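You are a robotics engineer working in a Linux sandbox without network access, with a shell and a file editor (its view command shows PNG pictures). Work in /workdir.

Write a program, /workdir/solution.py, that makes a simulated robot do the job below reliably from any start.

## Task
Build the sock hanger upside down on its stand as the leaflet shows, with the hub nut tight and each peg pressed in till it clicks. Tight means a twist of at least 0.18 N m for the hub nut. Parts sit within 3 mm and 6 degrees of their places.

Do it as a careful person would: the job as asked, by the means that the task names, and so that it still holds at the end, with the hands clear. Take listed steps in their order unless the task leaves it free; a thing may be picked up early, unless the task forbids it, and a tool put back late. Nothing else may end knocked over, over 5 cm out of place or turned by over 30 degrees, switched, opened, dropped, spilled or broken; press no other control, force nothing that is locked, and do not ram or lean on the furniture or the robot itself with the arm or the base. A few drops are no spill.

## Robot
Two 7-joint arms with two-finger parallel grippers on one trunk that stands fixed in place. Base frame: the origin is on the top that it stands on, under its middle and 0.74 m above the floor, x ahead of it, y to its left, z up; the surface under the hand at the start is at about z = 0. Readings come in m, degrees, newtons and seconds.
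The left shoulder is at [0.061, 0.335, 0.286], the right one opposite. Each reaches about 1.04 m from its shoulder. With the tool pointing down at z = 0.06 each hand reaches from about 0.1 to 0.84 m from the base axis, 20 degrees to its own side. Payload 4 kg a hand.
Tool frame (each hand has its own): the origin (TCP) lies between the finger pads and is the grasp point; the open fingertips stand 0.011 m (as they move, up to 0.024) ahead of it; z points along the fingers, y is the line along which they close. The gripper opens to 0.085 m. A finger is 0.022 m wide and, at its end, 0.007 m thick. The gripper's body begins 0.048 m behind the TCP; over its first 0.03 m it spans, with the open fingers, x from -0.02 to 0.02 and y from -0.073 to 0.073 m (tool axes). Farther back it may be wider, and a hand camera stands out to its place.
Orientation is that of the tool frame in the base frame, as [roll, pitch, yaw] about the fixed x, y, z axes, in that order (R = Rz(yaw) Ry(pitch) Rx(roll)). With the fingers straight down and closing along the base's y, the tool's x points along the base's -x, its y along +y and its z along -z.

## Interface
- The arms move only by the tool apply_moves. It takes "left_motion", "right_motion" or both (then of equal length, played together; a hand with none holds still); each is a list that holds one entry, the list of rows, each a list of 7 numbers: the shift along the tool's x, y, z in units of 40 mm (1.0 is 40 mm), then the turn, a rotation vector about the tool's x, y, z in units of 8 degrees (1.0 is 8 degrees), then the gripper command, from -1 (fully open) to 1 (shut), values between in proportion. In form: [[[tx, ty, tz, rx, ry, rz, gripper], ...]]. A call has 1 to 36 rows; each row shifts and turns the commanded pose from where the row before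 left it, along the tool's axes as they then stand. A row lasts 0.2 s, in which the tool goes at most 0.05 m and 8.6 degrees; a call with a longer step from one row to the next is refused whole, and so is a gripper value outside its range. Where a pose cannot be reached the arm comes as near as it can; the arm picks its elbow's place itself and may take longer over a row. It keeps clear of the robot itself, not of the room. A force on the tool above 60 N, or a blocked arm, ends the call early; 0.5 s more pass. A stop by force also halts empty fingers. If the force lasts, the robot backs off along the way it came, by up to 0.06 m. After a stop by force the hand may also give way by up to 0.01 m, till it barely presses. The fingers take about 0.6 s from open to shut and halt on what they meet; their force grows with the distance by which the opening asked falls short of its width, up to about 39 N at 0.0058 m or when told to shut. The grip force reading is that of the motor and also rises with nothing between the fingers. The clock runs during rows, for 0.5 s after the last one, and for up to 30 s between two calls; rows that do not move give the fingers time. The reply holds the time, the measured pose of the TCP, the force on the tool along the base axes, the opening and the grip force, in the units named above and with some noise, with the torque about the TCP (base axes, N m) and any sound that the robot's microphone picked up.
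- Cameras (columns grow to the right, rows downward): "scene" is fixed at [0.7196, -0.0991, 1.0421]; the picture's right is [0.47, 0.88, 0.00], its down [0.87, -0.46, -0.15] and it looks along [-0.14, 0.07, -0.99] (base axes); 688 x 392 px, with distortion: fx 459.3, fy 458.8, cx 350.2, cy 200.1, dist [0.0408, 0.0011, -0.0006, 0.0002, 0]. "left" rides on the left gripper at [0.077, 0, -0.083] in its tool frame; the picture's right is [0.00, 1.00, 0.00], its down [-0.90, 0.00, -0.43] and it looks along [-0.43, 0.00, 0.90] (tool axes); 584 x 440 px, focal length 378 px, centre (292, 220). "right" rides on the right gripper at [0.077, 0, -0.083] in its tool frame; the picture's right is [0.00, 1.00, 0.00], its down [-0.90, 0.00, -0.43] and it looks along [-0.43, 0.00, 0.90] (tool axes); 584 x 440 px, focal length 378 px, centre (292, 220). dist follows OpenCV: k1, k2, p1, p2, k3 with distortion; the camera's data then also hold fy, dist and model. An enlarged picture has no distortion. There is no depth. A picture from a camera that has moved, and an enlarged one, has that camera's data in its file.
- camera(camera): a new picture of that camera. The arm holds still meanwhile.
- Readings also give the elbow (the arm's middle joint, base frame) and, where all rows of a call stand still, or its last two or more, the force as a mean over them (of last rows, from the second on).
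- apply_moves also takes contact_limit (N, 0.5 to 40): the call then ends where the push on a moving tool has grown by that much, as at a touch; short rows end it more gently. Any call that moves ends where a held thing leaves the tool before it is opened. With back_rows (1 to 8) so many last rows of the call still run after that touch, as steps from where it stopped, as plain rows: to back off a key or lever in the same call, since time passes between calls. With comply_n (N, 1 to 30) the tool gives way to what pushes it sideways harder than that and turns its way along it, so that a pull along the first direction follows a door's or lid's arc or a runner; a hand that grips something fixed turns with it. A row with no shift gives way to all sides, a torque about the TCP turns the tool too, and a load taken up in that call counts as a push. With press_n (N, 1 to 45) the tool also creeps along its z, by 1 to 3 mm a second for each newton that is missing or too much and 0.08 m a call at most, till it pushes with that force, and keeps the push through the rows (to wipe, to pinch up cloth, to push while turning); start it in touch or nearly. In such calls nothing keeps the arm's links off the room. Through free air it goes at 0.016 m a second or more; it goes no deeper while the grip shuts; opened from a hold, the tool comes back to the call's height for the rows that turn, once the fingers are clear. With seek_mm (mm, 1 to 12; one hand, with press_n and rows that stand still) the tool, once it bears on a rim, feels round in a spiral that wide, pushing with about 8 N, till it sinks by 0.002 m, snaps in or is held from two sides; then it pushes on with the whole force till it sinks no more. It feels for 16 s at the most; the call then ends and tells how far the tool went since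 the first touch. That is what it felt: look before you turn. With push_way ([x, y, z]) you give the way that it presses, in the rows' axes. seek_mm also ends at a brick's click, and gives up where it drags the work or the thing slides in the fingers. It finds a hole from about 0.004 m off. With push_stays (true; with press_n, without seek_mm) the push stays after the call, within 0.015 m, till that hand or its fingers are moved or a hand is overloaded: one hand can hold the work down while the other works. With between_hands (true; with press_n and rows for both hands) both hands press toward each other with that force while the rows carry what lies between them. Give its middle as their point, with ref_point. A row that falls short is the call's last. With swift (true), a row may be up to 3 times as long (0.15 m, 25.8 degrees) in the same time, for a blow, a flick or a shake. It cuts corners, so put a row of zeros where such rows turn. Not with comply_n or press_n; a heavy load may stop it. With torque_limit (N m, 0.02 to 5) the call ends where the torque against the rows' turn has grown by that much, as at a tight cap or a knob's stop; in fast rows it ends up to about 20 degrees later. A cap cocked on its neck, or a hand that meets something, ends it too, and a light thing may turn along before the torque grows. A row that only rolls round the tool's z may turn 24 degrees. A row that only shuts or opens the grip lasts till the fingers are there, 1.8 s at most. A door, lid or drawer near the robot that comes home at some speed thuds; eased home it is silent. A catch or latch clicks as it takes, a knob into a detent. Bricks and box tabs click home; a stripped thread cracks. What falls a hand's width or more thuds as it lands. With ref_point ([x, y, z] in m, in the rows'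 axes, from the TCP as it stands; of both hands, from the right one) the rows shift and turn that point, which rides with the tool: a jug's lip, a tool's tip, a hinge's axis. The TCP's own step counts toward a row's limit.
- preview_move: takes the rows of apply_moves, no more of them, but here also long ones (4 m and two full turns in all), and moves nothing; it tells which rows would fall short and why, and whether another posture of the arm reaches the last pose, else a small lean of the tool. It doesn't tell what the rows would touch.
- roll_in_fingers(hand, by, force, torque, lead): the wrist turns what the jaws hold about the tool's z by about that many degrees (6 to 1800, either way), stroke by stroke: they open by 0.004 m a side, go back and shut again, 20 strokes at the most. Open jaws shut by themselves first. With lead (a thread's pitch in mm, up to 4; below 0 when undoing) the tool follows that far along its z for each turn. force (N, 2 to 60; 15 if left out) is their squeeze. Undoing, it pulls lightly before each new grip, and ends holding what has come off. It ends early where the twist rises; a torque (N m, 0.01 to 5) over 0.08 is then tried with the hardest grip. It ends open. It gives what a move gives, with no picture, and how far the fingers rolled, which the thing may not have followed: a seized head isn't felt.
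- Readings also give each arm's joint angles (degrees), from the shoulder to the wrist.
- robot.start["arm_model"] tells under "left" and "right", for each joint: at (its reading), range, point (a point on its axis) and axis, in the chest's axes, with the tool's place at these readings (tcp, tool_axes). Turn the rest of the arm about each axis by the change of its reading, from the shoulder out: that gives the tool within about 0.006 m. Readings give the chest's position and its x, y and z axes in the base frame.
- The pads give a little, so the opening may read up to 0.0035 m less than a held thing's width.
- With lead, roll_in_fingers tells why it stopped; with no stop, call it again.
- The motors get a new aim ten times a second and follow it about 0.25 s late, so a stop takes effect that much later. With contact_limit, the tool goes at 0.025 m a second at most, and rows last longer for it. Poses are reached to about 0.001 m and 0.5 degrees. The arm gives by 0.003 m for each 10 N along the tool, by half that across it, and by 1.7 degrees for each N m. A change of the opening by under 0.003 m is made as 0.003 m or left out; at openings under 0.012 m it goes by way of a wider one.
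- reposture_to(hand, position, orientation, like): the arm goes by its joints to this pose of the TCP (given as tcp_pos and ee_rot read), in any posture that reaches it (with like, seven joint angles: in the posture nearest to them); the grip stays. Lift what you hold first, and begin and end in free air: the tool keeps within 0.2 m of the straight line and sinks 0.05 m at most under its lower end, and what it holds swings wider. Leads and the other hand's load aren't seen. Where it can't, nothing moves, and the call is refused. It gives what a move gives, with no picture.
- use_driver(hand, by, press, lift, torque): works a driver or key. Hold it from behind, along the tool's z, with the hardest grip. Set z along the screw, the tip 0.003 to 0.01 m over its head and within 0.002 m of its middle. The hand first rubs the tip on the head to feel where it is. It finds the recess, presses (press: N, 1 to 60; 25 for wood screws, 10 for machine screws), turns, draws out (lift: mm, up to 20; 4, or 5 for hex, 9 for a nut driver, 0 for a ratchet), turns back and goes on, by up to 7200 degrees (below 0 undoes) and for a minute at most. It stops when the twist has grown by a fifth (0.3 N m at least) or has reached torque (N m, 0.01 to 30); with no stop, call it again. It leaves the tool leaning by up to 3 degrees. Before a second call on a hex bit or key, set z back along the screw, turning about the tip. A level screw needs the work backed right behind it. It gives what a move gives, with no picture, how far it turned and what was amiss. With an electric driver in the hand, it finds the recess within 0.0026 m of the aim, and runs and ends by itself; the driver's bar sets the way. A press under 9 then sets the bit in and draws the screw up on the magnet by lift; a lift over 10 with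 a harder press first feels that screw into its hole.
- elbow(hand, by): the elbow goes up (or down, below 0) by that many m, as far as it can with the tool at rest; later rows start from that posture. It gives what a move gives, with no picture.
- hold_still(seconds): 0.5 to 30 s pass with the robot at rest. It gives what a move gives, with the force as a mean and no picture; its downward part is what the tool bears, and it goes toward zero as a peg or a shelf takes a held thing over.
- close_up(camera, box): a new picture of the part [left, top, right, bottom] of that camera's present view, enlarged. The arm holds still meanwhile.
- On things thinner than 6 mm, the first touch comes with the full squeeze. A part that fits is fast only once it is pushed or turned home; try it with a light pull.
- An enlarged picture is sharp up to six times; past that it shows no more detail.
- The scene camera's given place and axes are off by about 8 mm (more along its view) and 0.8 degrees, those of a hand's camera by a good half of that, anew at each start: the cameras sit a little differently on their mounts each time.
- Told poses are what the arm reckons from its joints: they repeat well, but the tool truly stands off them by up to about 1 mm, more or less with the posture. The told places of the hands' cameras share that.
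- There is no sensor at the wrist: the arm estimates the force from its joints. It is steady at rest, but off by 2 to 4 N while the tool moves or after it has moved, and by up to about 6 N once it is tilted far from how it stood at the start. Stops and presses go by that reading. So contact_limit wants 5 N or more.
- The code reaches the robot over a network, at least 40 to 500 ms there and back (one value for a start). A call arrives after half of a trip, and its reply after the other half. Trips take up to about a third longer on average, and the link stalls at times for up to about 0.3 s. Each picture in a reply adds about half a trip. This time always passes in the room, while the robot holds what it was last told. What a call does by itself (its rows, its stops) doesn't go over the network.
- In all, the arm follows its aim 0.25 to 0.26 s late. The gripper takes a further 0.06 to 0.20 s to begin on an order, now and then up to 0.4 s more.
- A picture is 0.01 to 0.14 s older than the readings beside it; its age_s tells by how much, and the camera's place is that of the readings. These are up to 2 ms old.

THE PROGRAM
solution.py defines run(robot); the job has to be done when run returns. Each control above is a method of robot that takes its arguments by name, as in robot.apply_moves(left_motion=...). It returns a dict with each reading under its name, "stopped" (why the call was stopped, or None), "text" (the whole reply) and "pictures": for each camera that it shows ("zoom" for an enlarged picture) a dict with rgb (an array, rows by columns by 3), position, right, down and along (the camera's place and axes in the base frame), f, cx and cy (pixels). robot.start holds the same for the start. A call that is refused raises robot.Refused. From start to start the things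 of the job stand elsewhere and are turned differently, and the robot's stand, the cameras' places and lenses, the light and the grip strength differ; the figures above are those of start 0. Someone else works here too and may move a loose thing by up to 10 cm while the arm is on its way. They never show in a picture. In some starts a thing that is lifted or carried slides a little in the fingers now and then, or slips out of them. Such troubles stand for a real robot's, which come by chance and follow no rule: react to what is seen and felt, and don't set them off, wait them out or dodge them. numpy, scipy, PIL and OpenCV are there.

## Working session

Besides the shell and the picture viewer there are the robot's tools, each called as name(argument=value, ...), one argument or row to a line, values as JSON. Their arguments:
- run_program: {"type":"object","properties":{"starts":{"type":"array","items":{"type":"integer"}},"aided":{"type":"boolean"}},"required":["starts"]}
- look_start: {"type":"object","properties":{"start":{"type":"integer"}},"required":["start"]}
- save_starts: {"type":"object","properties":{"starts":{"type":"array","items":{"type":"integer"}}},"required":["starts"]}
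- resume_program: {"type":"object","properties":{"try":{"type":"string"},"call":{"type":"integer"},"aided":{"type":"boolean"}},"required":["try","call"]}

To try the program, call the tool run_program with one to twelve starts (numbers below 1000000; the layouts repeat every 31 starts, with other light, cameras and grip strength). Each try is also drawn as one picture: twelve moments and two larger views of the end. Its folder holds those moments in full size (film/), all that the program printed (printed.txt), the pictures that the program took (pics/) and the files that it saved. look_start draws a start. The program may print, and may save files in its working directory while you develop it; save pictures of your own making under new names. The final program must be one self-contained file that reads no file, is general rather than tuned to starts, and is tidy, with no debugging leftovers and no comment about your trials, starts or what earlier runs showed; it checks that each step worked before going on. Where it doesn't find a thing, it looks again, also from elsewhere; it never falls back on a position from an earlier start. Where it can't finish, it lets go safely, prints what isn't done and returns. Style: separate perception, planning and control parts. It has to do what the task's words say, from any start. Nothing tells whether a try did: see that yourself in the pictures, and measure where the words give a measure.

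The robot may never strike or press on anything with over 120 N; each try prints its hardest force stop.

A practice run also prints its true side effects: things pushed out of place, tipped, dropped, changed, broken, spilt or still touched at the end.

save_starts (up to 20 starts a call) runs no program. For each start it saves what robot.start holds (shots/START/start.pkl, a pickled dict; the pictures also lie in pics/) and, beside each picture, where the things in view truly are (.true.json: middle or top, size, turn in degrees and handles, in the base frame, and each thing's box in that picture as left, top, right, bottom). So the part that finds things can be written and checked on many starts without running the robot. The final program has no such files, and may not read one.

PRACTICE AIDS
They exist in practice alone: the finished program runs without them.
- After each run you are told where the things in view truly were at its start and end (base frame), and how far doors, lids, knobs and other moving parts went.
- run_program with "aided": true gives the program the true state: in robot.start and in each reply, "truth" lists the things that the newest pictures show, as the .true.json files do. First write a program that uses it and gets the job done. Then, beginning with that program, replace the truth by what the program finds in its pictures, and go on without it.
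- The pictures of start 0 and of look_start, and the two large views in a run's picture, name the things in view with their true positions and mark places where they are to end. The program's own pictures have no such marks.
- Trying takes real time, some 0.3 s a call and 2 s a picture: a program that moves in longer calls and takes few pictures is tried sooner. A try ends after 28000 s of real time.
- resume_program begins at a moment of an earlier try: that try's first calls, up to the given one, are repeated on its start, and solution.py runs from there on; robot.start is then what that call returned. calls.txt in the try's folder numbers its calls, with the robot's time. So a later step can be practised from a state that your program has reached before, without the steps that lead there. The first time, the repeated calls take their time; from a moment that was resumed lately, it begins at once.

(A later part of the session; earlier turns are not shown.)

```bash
        if plan is None:
            raise Mishap(f"the {giver.load.kind.name} needs another grip")
        tool, planned = plan
        giver.travel(tool, bench.obstacles())
        self.check_load(giver, giver.zoom(giver.held().solid().corners))
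        kind, options = giver.load.kind, taking_poses(giver.load)
        if not options or angle(min(options, key=lambda option: angle(option, planned)), planned) > 35:
            raise Mishap(f"the {kind.name} has slid too far to be passed over")
        grip = giver.tool @ min(options, key=lambda option: angle(option, planned))
        taker.travel(grip @ shift(z=-40 * MM), Solid.union([bench.obstacles(), giver.body().at(giver.tool)]), kind.width + RECEIVE)
        if taker.feel(grip) > 4 * MM or not taker.shut_on(kind.width):
            taker.set_opening(kind.width + RECEIVE)
            taker.slide(grip @ shift(z=-60 * MM))
            raise Mishap(f"the {taker.side} hand missed the {kind.name}")
        taker.load = Load(kind, inverse(taker.tool) @ giver.held().pose, kind.width)
        giver.release()
        giver.slide(giver.aim @ shift(z=-60 * MM))
        self.park(giver)

    def fetch(self, kind, index):
        """Returns a hand that holds a part of that kind, ready for its seat."""
        seat = self.bench.seat(kind, index)
        strains = {hand: hand.reach.strain(shift(z=HOVER[kind]) @ seat @ kind.grips[0]) for hand in self.hands}
        fitters = [hand for hand in self.hands if strains[hand] <= max(0.8, min(strains.values()))]
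        self.next_hands = [self.partner(hand) for hand in fitters] if kind in PEG_HOLES else fitters
        if not self.candidates(kind):
            self.search(kind)
        hand, part = self.choose(self.candidates(kind), self.next_hands)
        self.pick(hand, self.inspect(hand, part), detour_cost if hand in self.next_hands else lambda load: 0.0)
        if is_ready(hand.load) and hand in fitters:
            return hand
        if self.partner(hand) not in fitters:
            raise Mishap(f"the {kind.name} needs another grip")
        self.hand_over(hand, self.partner(hand))
        return self.partner(hand)

    def clear_the_stand(self):
        """Moves aside the pegs and the nut if the finished arms would hem them in."""
        bench, passed = self.bench, []
        self.next_hands = self.hands

        def hemmed_in(part, most_cost):
            obstacles = Solid.union([bench.fixed(), HANGER.at(bench.board @ HUB_ON_BOARD)])
            return not any(plan_grasp(part, obstacles, hand.reach, 0.0, most_cost=most_cost) for hand in self.hands)

        while True:
            doubtful = [part for kind in (NUT, *PEG_HOLES) for part in self.candidates(kind)
                        if spacing_on_plan(part.pose, bench.hub) < 0.19
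                        and all(spacing_on_plan(part.pose, place) > 12 * MM for place in passed)
                        and any(hemmed_in(Part(kind, part.level_frame() @ turn("z", end) @ kind.lies[0]), 3.5) for end in (0, 180))]
            if not doubtful:
                return
            hand, part = self.choose(doubtful, self.hands)
            part = self.inspect(hand, part)
            if hemmed_in(part, 5.0):
                self.pick(hand, part, lambda load: 0.0)
                self.put_aside(hand)
                part = bench.loose[-1]
            passed.append(part.pose)

    # ----- Fitting -----

    def hanger_yaw(self):
        """How far the hub is turned from its stand, counterclockwise."""
        return wrap(yaw_of(self.bench.hub[:3, 0]) - yaw_of((self.bench.board @ HUB_ON_BOARD)[:3, 0]), 90)

    def refit_hub(self, view, hidden_by=()):
        bench = self.bench
        screens = [part.solid() for part in bench.fitted.values()] + list(hidden_by)
        hub, score = max((fit_pose([view], HUB, bench.hub @ turn("z", by), (2, 2, 0.3, 0, 0, 2), NEAR, screens)
                          for by in (0, -4, 4)), key=lambda fit: fit[1])
        if score < 0.35:
            raise Mishap("the hub was not made out")
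        bench.hub = hub

    def over_hub(self, hand, height):
        """The easiest upright tool pose on the hub's axis, with the jaws between the arms."""
        tools = [self.bench.hub @ tool_down((0, 0, height), yaw) for yaw in range(45, 360, 90)]
        return min(tools, key=lambda tool: hand.reach.effort(tool, 0.5 * hand.roll))

    def turn_hub_to_its_stop(self):
        """Takes up the hub's play in its stand, so that tightening the nut will not twist it under the arms."""
        bench = self.bench
        hand = self.hand_for(bench.hub[:3, 3])
        tool = self.over_hub(hand, 12 * MM + fingertip(8 * MM))
        hand.travel(shift(z=STANDOFF) @ tool, bench.obstacles(), 30 * MM)
        self.refit_hub(hand.zoom(HUB.solid.at(bench.hub).corners))
        tool = self.over_hub(hand, 12 * MM + fingertip(8 * MM))
        hand.slide(shift(z=12 * MM) @ tool, exact=True)
        if hand.feel(tool) < 3 * MM and hand.shut_on(8 * MM):
            hand.turn_against(self.hanger_yaw() + HUB_PLAY + 2, 0.25)
        hand.set_opening(30 * MM)
        hand.slide(shift(z=STANDOFF) @ hand.aim)
        self.refit_hub(hand.zoom(HUB.solid.at(bench.hub).corners))

    def fit_all(self, kind, recheck=False):
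        for _ in range(3):
            for index in range(kind.count):
                if (kind, index) not in self.bench.fitted:
                    self.persist(self.fit, kind, index, attempts=12)
                    print(f"Fitted {kind.name} {index + 1} of {kind.count}.")
            if not recheck or self.persist(self.check_the_arms):
                return
        raise Unfinished("the arms do not stay on their pins")

    def fit(self, kind, index):
        if kind in PEG_HOLES and abs(self.hanger_yaw()) > 1.5:
            self.straighten()
        hand = self.fetch(kind, index)
        seat_it = {ARM: self.lay_arm, NUT: self.start_nut}.get(kind, self.press_peg)
        for attempt in range(3):
            if seat_it(hand, index, self.line_up(hand, index), attempt):
                self.setbacks = []
                return
        raise Mishap(f"the {kind.name} does not go onto its seat")

    def seat_for(self, hand, index):
        """The seat of the held part; of a round part's seats, the one easiest for the arm."""
        kind = hand.load.kind
        turns = {ARM: [0], NUT: range(0, 360, 15)}.get(kind, (0, 180))
        seat, roll = self.bench.seat(kind, index), 0.0 if kind is NUT else hand.roll
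        return min((seat @ turn("z", by) for by in turns),
                   key=lambda place: min(hand.reach.effort(place @ inverse(hand.load.in_hand), roll), 9) + angle(place, hand.held().pose) / 900)

    def line_up(self, hand, index):
        """Hovers over the seat and sees it and the held part in one picture. Returns the tool pose that seats it."""
        bench, kind = self.bench, hand.load.kind
        seat = self.seat_for(hand, index)
        on_seat = inverse(bench.seat(kind, index)) @ seat
        hand.travel(shift(z=HOVER[kind]) @ seat @ inverse(hand.load.in_hand), bench.obstacles())
        if kind in PEG_HOLES:
            below = apply(seat, box(-35, 35, -35, 35, 30, 30))
        else:
            below = HUB.solid.at(bench.hub).corners.reshape(-1, 3)
        view = hand.zoom(np.vstack([below, hand.held().solid().corners.reshape(-1, 3)]), 5 * MM)
        self.check_load(hand, view)
        if not is_ready(hand.load):
            raise Mishap(f"the {kind.name} has slid in the fingers")
        if kind in PEG_HOLES:
            self.refit_arm(view, index, [hand.held().solid()])
        else:
            self.refit_hub(view, [hand.held().solid()])
        return bench.seat(kind, index) @ on_seat @ inverse(hand.load.in_hand)

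    def refit_arm(self, view, index, hidden_by=()):
        """Follows a fastened arm, and with it the whole hanger."""
        bench = self.bench
        arm = bench.fitted[ARM, index]
        screens = [part.solid() for part in bench.fitted.values() if part.kind is not ARM] + list(hidden_by)
        for by in (0, -2.5, 2.5, -5, 5):
            guess = bench.hub @ turn("z", by) @ inverse(bench.hub) @ arm.pose
            seen, score = fit_pose([view], ARM.shape, guess, (2, 2, 0.2, 0, 0, 1), NEAR[1:], screens)
            if score > 0.55:
                bench.move_hanger(seen @ inverse(arm.pose))
                return
        raise Mishap("the arm was not made out")

    def sighting(self, view, kind, seat, spread, but=None):
        """A part as it is seen near its seat."""
        screens = [part.solid() for part in self.bench.fitted.values() if part is not but]
        return Part(kind, *fit_pose([view], kind.shape, seat, spread, NEAR[1:], screens))

    def arm_on_pin(self, view, index):
        """Enters the arm at that pin as fitted if it lies true, else as loose. Returns whether it is fitted."""
        bench = self.bench
        bench.fitted.pop((ARM, index), None)
        seat = bench.seat(ARM, index)
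        arm = self.sighting(view, ARM, seat, (2, 2, 2, 1, 2, 2))
        if arm.score > SURE and distance(arm.pose, seat) < 2.5 * MM and angle(arm.pose, seat) < 3:
            bench.fitted[ARM, index] = Part(ARM, flat_pose([*arm.pose[:2, 3], seat[2, 3]], yaw_of(arm.pose[:3, 0])))
        else:
            bench.loose.append(arm)
        return (ARM, index) in bench.fitted

    def lay_arm(self, hand, index, tool, attempt):
        bench = self.bench
        hand.slide(shift(z=15 * MM) @ tool, exact=True)
        if hand.feel(shift(z=-2 * MM) @ tool, 4 * MM) > 5.5 * MM:
            hand.slide(shift(z=HOVER[ARM]) @ tool)
            return False
        hand.release()
        hand.slide(shift(z=45 * MM) @ tool)
        view = hand.zoom(np.vstack([apply(bench.seat(ARM, index), ARM_BODY), apply(bench.hub, box(-36, 36, -36, 36, 0, 0))]), 5 * MM)
        if not self.arm_on_pin(view, index):
            raise Mishap("the arm does not lie true on its pin")
        return True

    def view_of_hanger(self):
        hand = self.hand_for(self.bench.hub[:3, 3])
        hand.travel(self.over_hub(hand, 0.15), self.bench.obstacles(), FULL_OPENING)
        return hand.view()

    def check_the_arms(self):
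        view = self.view_of_hanger()
        self.refit_hub(view)
        return all([self.arm_on_pin(view, index) for index in range(ARM.count)])

    def start_nut(self, hand, index, tool, attempt):
        """Sets the nut on the stud and gives it its first turns."""
        tool = NUT_ON_STUD @ inverse(NUT_ON_HUB) @ tool
        hand.slide(shift(z=8 * MM) @ tool, exact=True)
        hand.feel(shift(z=-4 * MM) @ tool, 6 * MM)
        hand.load = None
        self.screw(hand)
        nut = self.nut_on_stud(hand)
        if nut is None:
            raise Mishap("the nut did not take the thread")
        self.bench.fitted[NUT, index] = nut
        return True

    def screw(self, hand):
        """Turns the nut by up to two turns. Returns whether it came tight."""
        reply = self.link.call("roll_in_fingers", hand=hand.side, by=720, torque=NUT_TORQUE, lead=THREAD_PITCH_MM)
        hand.aim, hand.opening = hand.tool, hand.gap
        return "twist" in (reply["stopped"] or "")

    def nut_on_stud(self, hand):
        """Lifts the open fingers and looks. Returns the nut if it sits square on the stud."""
        bench = self.bench
        hand.set_opening(NUT.width + 2 * RELEASE)
        hand.slide(shift(z=30 * MM) @ hand.aim)
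        bench.fitted.pop((NUT, 0), None)
        seat = bench.hub @ NUT_ON_HUB @ shift(z=3 * MM)
        nut = self.sighting(hand.zoom(NUT.solid.at(seat).corners), NUT, seat, (1.5, 1.5, 4, 2, 2, 0))
        if nut.score > SURE and spacing_on_plan(nut.pose, seat) < 3 * MM and angle_between(nut.pose[:3, 2], UP) < 4:
            bench.fitted[NUT, 0] = nut
            return nut
        bench.loose.append(Part(NUT, nut.pose, 0.8))
        return None

    def straddle_nut(self, hand):
        nut = self.bench.fitted[NUT, 0].pose
        tool = pose(nut[:3, 3] + NUT.grips[0][:3, 3], self.over_hub(hand, 0.04)[:3, :3])
        hand.travel(shift(z=STANDOFF) @ tool, self.bench.obstacles(), NUT.width + RELEASE)
        hand.slide(shift(z=18 * MM) @ tool, exact=True)
        if hand.feel(tool) > 4 * MM:
            hand.slide(shift(z=STANDOFF) @ tool)
            raise Mishap("the fingers missed the nut")

    def tighten_nut(self):
        bench = self.bench
        for _ in range(6):
            if (NUT, 0) not in bench.fitted:
                self.fit(NUT, 0)
            hand = self.hand_for(bench.hub[:3, 3])
            self.straddle_nut(hand)
            tight = self.screw(hand) and hand.shut_on(NUT.width) and hand.turn_against(25, NUT_TORQUE)
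            nut = self.nut_on_stud(hand)
            if tight and nut and nut.pose[2, 3] - bench.seat(NUT, 0)[2, 3] < 3 * MM:
                self.nut_tight = True
                print("The hub nut is tight.")
                return self.straighten()
        raise Mishap("the nut does not come tight")

    def straighten(self):
        """Turns the fastened hanger by its nut until the arms lie along the stand."""
        bench = self.bench
        hand = self.hand_for(bench.hub[:3, 3])
        for _ in range(4):
            hand.travel(self.over_hub(hand, 0.11), bench.obstacles(), 60 * MM)
            view = hand.view()
            screens = [part.solid() for part in bench.fitted.values() if part.kind is not ARM]
            hub, score = max((fit_pose([view], CROSS, bench.hub @ turn("z", by), (1, 1, 0.3, 0, 0, 2), NEAR, screens)
                              for by in (0, -3, 3)), key=lambda fit: fit[1])
            if score < SURE:
                raise Mishap("the arms were not made out")
            bench.move_hanger(hub @ inverse(bench.hub))
            if abs(self.hanger_yaw()) < 0.8:
                return
            self.straddle_nut(hand)
            if hand.shut_on(NUT.width):
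                by = self.hanger_yaw()
                hand.turn_against(by, 0.15)
                bench.move_hanger(bench.hub @ turn("z", -by) @ inverse(bench.hub))
            hand.release()
            hand.slide(shift(z=STANDOFF) @ hand.aim)

    def peg_height(self, view, kind, index, seat):
        """How far a peg stands above its seat; None if none is seen there."""
        peg = max((self.sighting(view, kind, shift(z=rise * MM) @ seat, (0.4, 0.4, 3, 1, 1, 6), self.bench.fitted.get((kind, index)))
                   for rise in (0, 5, 9)), key=lambda peg: peg.score)
        return peg.pose[2, 3] - seat[2, 3] if peg.score > 0.4 else None

    def press_peg(self, hand, index, tool, attempt):
        bench, kind = self.bench, hand.load.kind
        seat = tool @ hand.load.in_hand
        around = np.vstack([kind.solid.at(seat).corners.reshape(-1, 3), apply(seat, box(-30, 30, -30, 30, 30, 30))])
        hand.slide(shift(z=PEG_STEM + 5 * MM) @ tool, exact=True)
        hand.feel(tool, PEG_STEM + 2 * MM)
        if not hand.press(PEG_FORCES[attempt], -UP, seek_mm=4):
            height = self.peg_height(hand.zoom(around), kind, index, seat)
            if height is None or height > 2 * MM:
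                hand.slide(shift(z=HOVER[kind]) @ tool)
                return False
            hand.press(PEG_FORCES[-1], -UP)
        hand.release()
        hand.slide(shift(z=40 * MM) @ tool)
        view = hand.zoom(around)
        on_arm = inverse(bench.fitted[ARM, index].pose) @ seat
        self.refit_arm(view, index, [kind.solid.at(seat)])
        seat = bench.fitted[ARM, index].pose @ on_arm
        height = self.peg_height(view, kind, index, seat)
        if height is None or height > 3 * MM:
            bench.loose.append(Part(kind, seat, 0.6))
            raise Mishap(f"the {kind.name} is not in its hole")
        bench.fitted[kind, index] = Part(kind, seat)
        return True

    def check_the_hanger(self):
        self.straighten()
        view = self.view_of_hanger()
        for (kind, index), part in list(self.bench.fitted.items()):
            if self.sighting(view, kind, part.pose, (1.5, 1.5, 1.5, 1, 1, 3), part).score < 0.3:
                print(f"The {kind.name} {index + 1} could not be confirmed in the last picture.")


def run(robot):
    job = Job(robot)
    try:
        job.build()
        print("The sock hanger is built.")
    except Unfinished as reason:
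        print(f"Stopped because {reason}. Not done: {', '.join(job.left_to_do()) or 'the last check'}.")
    job.let_go()
E
cd dev; python3 t14.py
```

```text
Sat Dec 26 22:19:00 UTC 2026
0 [(149, 140.2), (168, 131.5)] 16.0s
    y[179 145] 7.6 w16 o30 t10 d0 / 7.6 w16 o30 t10 d0
    r[44 73] 17.4 w67 o81 t28 d9 / 17.4 w67 o81 t28 d9
    y[ 74 -24] 7.1 w12 o26 t19 d0 / NONE
    r[278 134] 7.2 w12 o26 t19 d0 / 7.2 w12 o26 t19 d0
1 [(159, 153.1), (145, 143.0)] 9.3s
    r[223 -20] 11.2 w67 o81 t2 d9 / 11.2 w67 o81 t2 d9
    r[ 78 -34] 12.2 w16 o22 t19 d0 / 17.8 w67 o76 t28 d9
    y[126  69] 3.8 w12 o26 t25 d0 / 3.8 w12 o26 t25 d0
    h[ 160 -173] 11.3 w28 o42 t4 d9 / 11.3 w28 o42 t4 d9
2 [(161, 159.7), (146, 144.7)] 14.8s
    a[-143 -151] NONE
    y[181 154] 3.6 w12 o18 t2 d0 / 3.6 w12 o18 t2 d0
    y[79 33] 6.7 w16 o30 t14 d0 / 9.7 w16 o25 t26 d0
    r[146  54] 1.6 w12 o26 t2 d0 / 5.1 w12 o26 t10 d0
    y[  86 -110] 10.5 w67 o81 t2 d9 / 11.8 w12 o26 t2 d9
    r[288  -6] 4.2 w12 o18 t2 d0 / 4.2 w12 o18 t2 d0
3 [(143, 139.5), (168, 143.9)] 6.7s
    y[149 -59] 2.0 w12 o21 t2 d0 / 7.8 w12 o16 t16 d0
    y[ 244 -133] 3.2 w12 o21 t2 d0 / 3.2 w12 o21 t2 d0
    y[  94 -104] 5.7 w16 o30 t10 d0 / 5.7 w16 o30 t10 d0
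4 [(163, 130.2), (143, 141.0)] 9.0s
    y[  77 -116] 3.5 w16 o30 t2 d0 / 5.2 w16 o30 t10 d0
    r[152 114] 6.5 w12 o16 t2 d0 / 9.0 w12 o16 t2 d0
    y[284 -62] 3.6 w12 o18 t2 d0 / 3.6 w12 o18 t2 d0
    y[-27  97] 0.5 w12 o26 t2 d0 / 3.1 w12 o26 t10 d0
    h[-114 -170] 11.6 w28 o42 t5 d9 / 11.6 w28 o42 t5 d9
5 [(162, 159.6), (152, 140.8)] 13.5s
    y[180 150] 3.2 w16 o30 t2 d0 / 3.2 w16 o30 t2 d0
    r[ 277 -105] 3.2 w16 o30 t2 d0 / 3.2 w16 o30 t2 d0
    r[213  15] 19.5 w12 o16 t2 d9 / 19.5 w12 o16 t2 d9
    r[265 190] 5.7 w12 o21 t10 d0 / 5.7 w12 o21 t10 d0
    y[-55  83] 13.9 w67 o76 t14 d9 / 16.2 w67 o81 t28 d9
    r[285  -9] 5.3 w12 o26 t10 d0 / 5.3 w12 o26 t10 d0
    h[123  97] 0.2 w28 o42 t0 d0 / 10.7 w28 o42 t14 d9
6 [(145, 144.2), (167, 128.8)] 15.5s
    a[  3 -90] 3.7 w20 o34 t9 d0
    y[156  30] 12.8 w67 o81 t2 d9 / 12.8 w67 o81 t2 d9
    y[153 -52] 6.3 w12 o26 t19 d0 / 8.0 w12 o16 t2 d0
    y[ 228 -122] 7.8 w12 o26 t19 d0 / 7.8 w12 o26 t19 d0
    r[260 157] 3.4 w12 o18 t2 d0 / 3.4 w12 o18 t2 d0
    y[-60 131] 3.4 w12 o21 t10 d0 / 3.9 w12 o26 t24 d0
    h[ -93 -167] 11.8 w28 o42 t4 d9 / 11.8 w28 o42 t4 d9
7 [(158, 152.7), (147, 145.8)] 5.8s
    y[ 4 94] 0.2 w12 o26 t2 d0 / 3.1 w12 o26 t10 d0
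    r[ 91 -44] 11.7 w12 o18 t19 d0 / 17.4 w67 o81 t14 d9
    h[ -82 -173] 11.7 w28 o42 t4 d9 / 11.7 w28 o42 t4 d9
8 [(149, 150.0), (159, 137.6)] 5.6s
    r[221 -43] 11.2 w67 o81 t2 d9 / 11.2 w67 o81 t2 d9
    r[290  -5] 3.7 w12 o21 t2 d0 / 3.7 w12 o21 t2 d0
    y[144 -28] 1.9 w12 o21 t2 d0 / 3.4 w12 o21 t2 d0
9 [(158, 153.5), (144, 141.0)] 9.6s
    y[ 151 -106] 5.4 w12 o26 t10 d0 / 5.4 w12 o26 t10 d0
    y[283 -64] 5.2 w12 o26 t10 d0 / 5.2 w12 o26 t10 d0
    r[-83 -59] 16.6 w67 o73 t14 d9 / 17.5 w67 o81 t28 d9
    y[236 150] 5.1 w12 o26 t10 d0 / 5.1 w12 o26 t10 d0
    y[280 -19] 5.4 w12 o26 t10 d0 / 5.4 w12 o26 t10 d0
10 [(147, 146.9), (158, 136.9)] 8.4s
    y[ 184 -130] 6.1 w12 o26 t10 d0 / 6.1 w12 o26 t10 d0
    y[215 -61] 7.6 w12 o16 t2 d0 / 7.6 w12 o16 t2 d0
    r[ 272 -108] 3.1 w16 o30 t2 d0 / 3.1 w16 o30 t2 d0
    y[-25  85] 5.1 w12 o26 t14 d0 / 6.1 w12 o26 t19 d0
    y[  46 -189] 3.8 w12 o21 t2 d0 / 3.8 w12 o21 t2 d0
11 [(144, 141.6), (145, 141.3)] 11.4s
    y[49 78] 23.3 w67 o71 t28 d9 / NONE
    r[ 294 -122] 10.4 w12 o26 t2 d9 / 10.4 w12 o26 t2 d9
    y[159  98] 9.6 w16 o30 t14 d0 / 9.6 w16 o30 t14 d0
    y[85 52] 16.2 w67 o81 t28 d9 / 16.2 w67 o81 t28 d9
```

```bash
cd /workdir && ls -la . src dev && wc -l src/*.py && cat src/a_geometry.py src/b_models.py
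```

```text
.:
total 68
drwxr-xr-x 10 agent agent  4096 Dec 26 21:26 .
drwxr-xr-x 22 root  root   4096 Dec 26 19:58 ..
drwxr-xr-x  2 agent agent  4096 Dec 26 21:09 __pycache__
drwxr-xr-x  2 agent agent  4096 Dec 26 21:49 dev
drwxr-xr-x  3 agent agent  4096 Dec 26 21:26 old
drwxr-xr-x  2 agent agent  4096 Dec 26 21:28 pics
drwxr-xr-x 12 agent agent  4096 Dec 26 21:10 runs
drwxr-xr-x 14 agent agent  4096 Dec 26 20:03 shots
-rw-r--r--  1 agent agent 25883 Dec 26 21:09 solution.py
drwxr-xr-x  2 agent agent  4096 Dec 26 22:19 src
drwxr-xr-x  3 agent agent  4096 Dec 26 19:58 start0

dev:
total 716
drwxr-xr-x  2 agent agent   4096 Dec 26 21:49 .
drwxr-xr-x 10 agent agent   4096 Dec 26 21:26 ..
-rw-r--r--  1 agent agent   2821 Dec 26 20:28 cal.pkl
-rw-r--r--  1 agent agent 599527 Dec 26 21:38 col.pkl
-rw-r--r--  1 agent agent   1790 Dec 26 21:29 core.py
-rw-r--r--  1 agent agent   3879 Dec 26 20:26 dims.py
-rw-r--r--  1 agent agent   1285 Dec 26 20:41 exp_common.py
-rw-r--r--  1 agent agent   5420 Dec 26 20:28 fitcore.py
-rw-r--r--  1 agent agent   5169 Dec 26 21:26 geometry0.py
-rw-r--r--  1 agent agent   6755 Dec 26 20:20 lib0.py
-rw-r--r--  1 agent agent   1210 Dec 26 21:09 lib1.py
-rw-r--r--  1 agent agent    236 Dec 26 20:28 mk.sh
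-rw-r--r--  1 agent agent   2014 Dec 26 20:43 model3.py
-rw-r--r--  1 agent agent    772 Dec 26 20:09 mont.py
-rw-r--r--  1 agent agent    178 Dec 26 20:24 showlog.py
-rw-r--r--  1 agent agent   1369 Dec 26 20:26 t1.py
-rw-r--r--  1 agent agent   2922 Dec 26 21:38 t10.py
-rw-r--r--  1 agent agent   1250 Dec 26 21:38 t11.py
-rw-r--r--  1 agent agent   1804 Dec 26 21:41 t12.py
-rw-r--r--  1 agent agent    784 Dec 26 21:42 t13.py
-rw-r--r--  1 agent agent   1135 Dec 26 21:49 t14.py
-rw-r--r--  1 agent agent   1924 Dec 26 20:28 t2.py
-rw-r--r--  1 agent agent   1273 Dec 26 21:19 t3.py
-rw-r--r--  1 agent agent    831 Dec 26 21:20 t4.py
-rw-r--r--  1 agent agent    809 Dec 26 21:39 t5.py
-rw-r--r--  1 agent agent   1073 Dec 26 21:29 t6.py
-rw-r--r--  1 agent agent    435 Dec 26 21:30 t7.py
-rw-r--r--  1 agent agent   1281 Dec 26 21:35 t8.py
-rw-r--r--  1 agent agent   1433 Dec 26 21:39 t9.py
-rw-r--r--  1 agent agent    945 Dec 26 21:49 truthparts.py

src:
total 108
drwxr-xr-x  2 agent agent  4096 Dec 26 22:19 .
drwxr-xr-x 10 agent agent  4096 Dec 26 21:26 ..
-rw-r--r--  1 agent agent  8465 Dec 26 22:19 a_geometry.py
-rw-r--r--  1 agent agent  7480 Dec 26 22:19 b_models.py
-rw-r--r--  1 agent agent 20140 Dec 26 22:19 c_perception.py
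-rw-r--r--  1 agent agent 18294 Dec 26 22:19 d_planning.py
-rw-r--r--  1 agent agent  7650 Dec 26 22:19 e_control.py
-rw-r--r--  1 agent agent 31357 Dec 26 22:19 f_job.py
  227 src/a_geometry.py
  164 src/b_models.py
  383 src/c_perception.py
  344 src/d_planning.py
  176 src/e_control.py
  627 src/f_job.py
 1921 total
"""Build the sock hanger on its stand: four arms, the hub nut, four yellow and four red pegs.

Arms are laid on the hub pins and the nut is screwed down by one hand. Each peg is picked up
by one hand and passed to the other, which holds it end on and presses it in.

Parts of this file: geometry, models, perception, planning, control and the job itself.
Poses are 4 x 4 matrices; lengths are in m unless marked as mm; angles are in degrees.
"""
import itertools
from dataclasses import dataclass, field
from functools import lru_cache

import cv2
import numpy as np
from scipy.ndimage import gaussian_filter1d
from scipy.spatial import ConvexHull
from scipy.spatial.transform import Rotation

# =============================================================================
# Geometry
# =============================================================================

MM = 0.001
UP = np.array([0.0, 0.0, 1.0])
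SAME = np.eye(4)


def unit(v):
    v = np.asarray(v, float)
    return v / np.maximum(np.linalg.norm(v, axis=-1, keepdims=True), 1e-12)


def pose(position=(0, 0, 0), axes=None):
    result = np.eye(4)
    result[:3, 3] = position
    if axes is not None:
        result[:3, :3] = axes
    return result


def shift(x=0.0, y=0.0, z=0.0):
    return pose((x, y, z))


def turn(axis, degrees):
    """Rotation about the x, y or z axis."""
    result = np.eye(4)
    i, j = {"x": (1, 2), "y": (2, 0), "z": (0, 1)}[axis]
    cos, sin = np.cos(np.radians(degrees)), np.sin(np.radians(degrees))
    result[[i, i, j, j], [i, j, i, j]] = cos, -sin, sin, cos
    return result


def twist(six):
    """Pose from a shift and a rotation vector in degrees."""
    return pose(six[:3], Rotation.from_rotvec(six[3:6], degrees=True).as_matrix())


def untwist(a):
    return np.concatenate([a[:3, 3], Rotation.from_matrix(a[:3, :3]).as_rotvec(degrees=True)])


def frame(position, z, x):
    """Pose with the given z axis and an x axis as near as can be to x."""
    z = unit(z)
    x = unit(np.asarray(x, float) - z * np.dot(x, z))
    return pose(position, np.column_stack([x, np.cross(z, x), z]))


def inverse(a):
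    return pose(-a[:3, :3].T @ a[:3, 3], a[:3, :3].T)


def apply(a, points):
    return np.asarray(points, float) @ a[:3, :3].T + a[:3, 3]


def heading(degrees):
    return np.array([np.cos(np.radians(degrees)), np.sin(np.radians(degrees)), 0.0])


def yaw_of(v):
    return float(np.degrees(np.arctan2(v[1], v[0])))


def wrap(degrees, period=360.0):
    return (degrees + period / 2) % period - period / 2


def flat_pose(position, yaw):
    return pose(position) @ turn("z", yaw)


def tool_down(position, yaw):
    return frame(position, -UP, heading(yaw))


def distance(a, b):
    return float(np.linalg.norm(a[:3, 3] - b[:3, 3]))


def spacing_on_plan(a, b):
    return float(np.linalg.norm(a[:2, 3] - b[:2, 3]))


def angle(a, b):
    """Degrees between the orientations of two poses."""
    return float(np.degrees(np.arccos(np.clip(((a[:3, :3] * b[:3, :3]).sum() - 1) / 2, -1, 1))))


def angle_between(u, v):
    return float(np.degrees(np.arccos(np.clip(unit(u) @ unit(v), -1, 1))))


def ramp(values, low, high):
    return np.clip((values - low) / (high - low), 0, 1)


def box(x0, x1, y0, y1, z0, z1):
    """Corners of a box given in mm."""
    return np.array(list(itertools.product((x0, x1), (y0, y1), (z0, z1))), float) * MM


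def lathe(*profile, x=0.0, y=0.0, sides=24):
    """Corners of a convex round body about an upright axis, from (radius, z) pairs in mm."""
    t = np.linspace(0, 2 * np.pi, sides, endpoint=False)
    return np.vstack([np.column_stack([x + r * np.cos(t), y + r * np.sin(t), np.full(sides, z)])
                      for r, z in profile]) * MM


def prism(half_width, *outline):
    """Corners of a body that extends along x, from (y, z) pairs in mm."""
    return np.array([(x, y, z) for x in (-half_width, half_width) for y, z in outline]) * MM


def fourfold(corners):
    return [apply(turn("z", 90 * k), corners) for k in range(4)]


def padded(tables):
    """Stacks tables of unequal length by repeating their rows."""
    length = max(len(table) for table in tables)
    return np.array([np.resize(table, (length, table.shape[1])) for table in tables])


class Solid:
    """A set of convex bodies, kept as corners and face planes."""

    def __init__(self, corners, planes=None):
        if planes is None:
            planes = [np.unique(ConvexHull(body).equations.round(7), axis=0) for body in corners]
        self.corners = corners if isinstance(corners, np.ndarray) else padded(corners)
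        self.planes = planes if isinstance(planes, np.ndarray) else padded(planes)

    @staticmethod
    def union(solids):
        return Solid([body for s in solids for body in s.corners], [body for s in solids for body in s.planes])

    def some(self, which):
        return Solid(self.corners[which], self.planes[which])

    def ranges(self, points):
        """For each body and point, a lower bound of their distance."""
        return (self.planes[..., :3] @ np.reshape(points, (-1, 3)).T + self.planes[..., 3:]).max(axis=1)

    def near(self, point, radius):
        return self.some(self.ranges(point)[:, 0] < radius)

    def at(self, place):
        normals = self.planes[..., :3] @ place[:3, :3].T
        offsets = self.planes[..., 3] - normals @ place[:3, 3]
        return Solid(apply(place, self.corners), np.dstack([normals, offsets]))

    def beyond(self, other):
        """For each pair of bodies, how far the other's lies outside the best face of this one's."""
        heights = self.planes[..., :3].reshape(-1, 3) @ other.corners.reshape(-1, 3).T
        heights = heights.reshape(self.planes.shape[:2] + other.corners.shape[:2]).min(axis=3)
        return (heights + self.planes[..., 3:]).max(axis=1)

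    def gap(self, other):
        """A lower bound of the distance between two solids; below 0 where they overlap."""
        if not len(self.corners):
            return np.inf
        return float(np.maximum(self.beyond(other), other.beyond(self).T).min())

    def hides(self, points, eye):
        """Which of the points lie behind or inside one of the bodies, as seen from eye."""
        normals = self.planes[..., :3]
        height = normals @ points.T + self.planes[..., 3:] + 0.1 * MM
        slope = normals @ (eye - points).T
        reach = -height / np.where(np.abs(slope) < 1e-12, 1e-12, slope)
        enter = np.where(slope < 0, reach, 0.0).max(axis=1)
        leave = np.where(slope >= 0, reach, 1.0).min(axis=1)
        return (np.maximum(enter, 0) < np.minimum(leave, 1)).any(axis=0)


class Shape:
    """The edges of convex bodies and of bores in them (x, y, z, radius in mm, and facing)."""

    def __init__(self, bodies, bores=(), spacing=1.0 * MM):
        self.solid, self.spacing, edges = Solid(bodies), spacing, []
        for corners in bodies:
            hull = ConvexHull(corners)
            normals = hull.equations[:, :3]
            for i, others in enumerate(hull.neighbors):
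                for k, j in enumerate(others):
                    if j > i and normals[i] @ normals[j] < 0.9999:
                        a, b = corners[np.delete(hull.simplices[i], k)]
                        edges.append((a, b, normals[i], normals[j]))
        for x, y, z, radius, facing in bores:
            rim = lathe((radius, z), x=x, y=y, sides=16)
            edges += [(a, b, facing * UP, -facing * UP) for a, b in zip(rim, np.roll(rim, 1, axis=0))]
        self.starts, self.ends, self.normals_a, self.normals_b = np.transpose(edges, (1, 0, 2))

    def visible_edges(self, eye):
        """Points and directions along the outlines and sharp edges that show from eye."""
        ways = unit(eye - (self.starts + self.ends) / 2)
        cos_a, cos_b = (self.normals_a * ways).sum(1), (self.normals_b * ways).sum(1)
        smooth = (self.normals_a * self.normals_b).sum(1) > 0.9
        shown = np.flatnonzero(np.where(smooth, cos_a * cos_b < 0, np.maximum(cos_a, cos_b) > 0.25))
        spans = self.ends[shown] - self.starts[shown]
        counts = np.ceil(np.linalg.norm(spans, axis=1) / self.spacing).astype(int)
        which = np.repeat(np.arange(len(shown)), counts)
        share = (np.arange(len(which)) - (np.cumsum(counts) - counts)[which] + 0.5) / counts[which]
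        points = self.starts[shown][which] + spans[which] * share[:, None]
        seen = ~self.solid.hides(points, eye)
        return points[seen], unit(spans)[which][seen]


# =============================================================================
# Models of the kit, of what stands around it and of the gripper (tables in mm)
# =============================================================================

# The board's origin is on the table under the hub; its x runs toward the two peg rails.
BOARD_TOP, STAND_TOP = 12 * MM, 76 * MM
SLAB = box(-350, 350, -165, 165, 0, 12)
RAILS = [box(x - 13, x + 13, -111, 134, 12, 23.5) for x in (185.3, 250.3)]
WALLS = [apply(turn("z", 45), wall) for wall in fourfold(box(36.3, 130, -6, 6, 12, 76))]
BOARD = Shape([SLAB] + RAILS + WALLS, spacing=5 * MM)
GROUND = Solid([box(-2000, 2000, -2000, 2000, -50, 0), SLAB] + RAILS)
STAND = Solid(WALLS + [lathe((38, 12), (38, 87), sides=8), lathe((4.5, 76), (4.5, 95.5), sides=8)])
HUB_ON_BOARD = shift(z=STAND_TOP) @ turn("z", 45)

# The hub's origin is the middle of its disc's top; its x runs through a pin.
HUB = Shape([lathe((36, -4.5), (36, 0), sides=48), lathe((4, 0), (4, 18.5), (3, 19.5), sides=12)]
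            + fourfold(box(10.7, 23.8, 10.7, 23.8, 0, 9.2))
            + fourfold(lathe((3, 0), (3, 10), (2, 11), x=21, sides=12)), spacing=1.5 * MM)

# The leaflet's origin is the middle of its lower edge; it leans back along its y.
SHEET_ON_LEAFLET = shift(z=4 * MM) @ turn("x", 60)
SHEET = apply(SHEET_ON_LEAFLET, box(-210, 210, 0, 300, -1, 0))
EASEL = Solid([np.vstack([SHEET, box(-210, 210, 0, 193, 0, 1)])])
PRINTED_STROKES = np.array([(77, 113, 175, 15), (175, 113, 77, 15), (-90, 43, 45, 75), (-55, 120, 7, 23),
                            (-93, 178, -7, 205), (-72, 218, -32, 165), (-201, 8, 201, 8), (-201, 140, 201, 140),
                            (-201, 8, -201, 271), (-100, 8, -100, 271), (201, 8, 201, 271)]) * MM

# An arm's x runs outward, from its pin hole to its middle and outer peg holes.
PIN_HOLE, MIDDLE_HOLE, OUTER_HOLE = -50.7, -3.6, 46.4
ARM_BODY = box(-60.5, 60.5, -10, 10, -6, 6)
ARM_ON_HUB = shift(x=(21 - PIN_HOLE) * MM, z=6 * MM)

# The nut's origin is the middle of its underside.
NUT_ON_HUB, NUT_ON_STUD = shift(z=12 * MM), shift(z=19 * MM)

# A peg's z runs from its jaws to its stem; its flat flanks face along y.
PEG_HALF_LENGTH, PEG_COLLAR, PEG_STEM = 33.5 * MM, 24.4 * MM, 9.1 * MM
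PEG_BODY = np.array([(sx * half, sy * 6.05, z) for half, z in ((3.1, -33.5), (5.75, -22.9), (8, 21.4))
                     for sx in (-1, 1) for sy in (-1, 1)]) * MM


@dataclass(frozen=True, eq=False)
class Kind:
    """A kind of part.

    footprint: length and width of its patch of colour from above.
    lies: its resting poses in a level frame at that patch's middle, x along its length.
    grips: tool poses in its own frame with which it can be fitted, and the width between the jaws.
    leeway: how far (m, degrees) a hold may be from such a grip.
    """

    name: str
    count: int
    shape: Shape
    solid: Solid
    footprint: tuple
    lies: tuple
    grips: tuple
    width: float
    leeway: tuple


def peg_kind(name):
    return Kind(name, 4,
                Shape([PEG_BODY, lathe((8.25, 21.4), (8.25, 24.4)),
                       lathe((2.9, 24.4), (2.9, 32.7), (2.1, 33.5), sides=16)]),
                Solid([PEG_BODY, lathe((8.4, 21.4), (8.4, 24.4), sides=8), box(-2.9, 2.9, -2.9, 2.9, 24.4, 33.5)]),
                footprint=(61 * MM, 13 * MM),
                lies=tuple(turn("z", end) @ turn("y", 87) @ turn("z", roll) @ shift(z=2 * MM)
                           for end in (0, 180) for roll in (0, 90)),
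                grips=tuple(shift(z=-PEG_HALF_LENGTH) @ turn("z", flip) for flip in (0, 180)),
                width=12.1 * MM, leeway=(14 * MM, 25))


ARM = Kind("arm", 4, Shape([ARM_BODY], [(x, 0, 6, 3.55, 1) for x in (PIN_HOLE, MIDDLE_HOLE, OUTER_HOLE)]),
           Solid([ARM_BODY]), footprint=(121 * MM, 20 * MM), lies=(SAME, turn("z", 180), turn("x", 90)),
           grips=tuple(tool_down((x * MM, 0, 20.5 * MM), 180) for x in (0, 12, -8)),
           width=20 * MM, leeway=(10 * MM, 18))
NUT = Kind("hub nut", 1,
           Shape([lathe((29, 0), (29, 2.2), sides=48), lathe((14, 2.2), (14, 19), (12, 21), sides=32)]),
           Solid([lathe((30, 0), (30, 2.2), sides=8), lathe((14.5, 2.2), (14.5, 21), sides=8)]),
           footprint=(58 * MM, 58 * MM), lies=(shift(z=-6 * MM), turn("x", 180) @ shift(z=-13 * MM)),
           grips=tuple(tool_down((0, 0, 28.5 * MM), yaw) for yaw in range(0, 360, 45)),
           width=28 * MM, leeway=(2 * MM, 4))
YELLOW_PEG, RED_PEG = peg_kind("yellow peg"), peg_kind("red peg")
KINDS = (ARM, NUT, YELLOW_PEG, RED_PEG)
PEG_HOLES = {YELLOW_PEG: MIDDLE_HOLE * MM, RED_PEG: OUTER_HOLE * MM}


@dataclass(eq=False)
class Part:
    kind: Kind
    pose: np.ndarray
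    score: float = 1.0

    def solid(self):
        return self.kind.solid.at(self.pose)

    def level_frame(self):
        """A level frame at the part's middle, x along its length."""
        place = self.pose @ inverse(self.kind.lies[0])
        return flat_pose(place[:3, 3], yaw_of(place[:3, 0]))


@dataclass(eq=False)
class Load:
    """A part between the jaws: its pose in the tool's frame and the width at which it is held."""

    kind: Kind
    in_hand: np.ndarray
    width: float


def arm_seat(hub, index):
    return hub @ turn("z", 90 * index) @ ARM_ON_HUB


def peg_seat(arm, kind):
    return arm @ shift(x=PEG_HOLES[kind], z=6 * MM + PEG_COLLAR) @ turn("x", 180)


def seat_on(hub, kind, index):
    """Where a part belongs in the finished hanger."""
    if kind is NUT:
        return hub @ NUT_ON_HUB
    return arm_seat(hub, index) if kind is ARM else peg_seat(arm_seat(hub, index), kind)


HANGER = Solid.union([kind.solid.at(seat_on(SAME, kind, index)) for kind in KINDS for index in range(kind.count)])
CROSS = Shape([apply(arm_seat(SAME, index), ARM_BODY) for index in range(4)], spacing=2 * MM)

TRUNK = Solid([lathe((75, 0), (75, 500), sides=8)])
FULL_OPENING = 85 * MM
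CAMERA_ON_TOOL = pose((0.077, 0, -0.083), np.column_stack([(0, 1, 0), (-0.9027, 0, -0.4303), (-0.4303, 0, 0.9027)]))
FINGERS = slice(10)


def fingertip(opening):
    """How far the fingertips stand ahead of the TCP."""
    return float(np.sqrt((57.5 * MM) ** 2 - (opening / 2 - 5.5 * MM) ** 2)) - 32.8 * MM


def gripper(opening):
    return gripper_for_mm(round(opening / MM))


@lru_cache(maxsize=None)
def gripper_for_mm(opening):
    """The fingers with their links, then the gripper's body, the wrist and the camera."""
    y, z = opening / 2, fingertip(opening * MM) / MM
    crank = np.radians(33.8) - np.arcsin((y - 5) / 57.1)
    knee_y, knee_z = 30.6 + 31.8 * np.cos(crank), -83.4 + 31.8 * np.sin(crank)
    one_side = [prism(11, (y, z), (y + 7, z), (y + 7, z - 38), (y, z - 38)),
                prism(10, (y + 7, z - 5.5), (y + 11, z - 5.5), (y + 14, z - 9), (y + 14, z - 38), (y + 7, z - 38)),
                prism(13.5, (y + 2, z - 38), (y + 14, z - 36), (y + 30, z - 46), (y + 32, z - 56), (y + 2, z - 50)),
                prism(13.5, (y + 20, z - 50), (y + 32, z - 49), (knee_y + 8, knee_z), (knee_y, knee_z - 8),
                      (knee_y - 8, knee_z)),
                prism(19.5, (y + 2, z - 40), (y + 13, z - 42), (19, -78), (7, -78))]
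    return Solid([body * [1, side, 1] for body in one_side for side in (1, -1)]
                 + [box(-20, 20, -37, 37, -78, -48), box(-14, 14, -62, 62, -92, -72),
                    lathe((44, -140), (42, -78), sides=8), lathe((60, -360), (52, -140), sides=8),
                    box(40, 98, -25, 25, -120, -78)])
```

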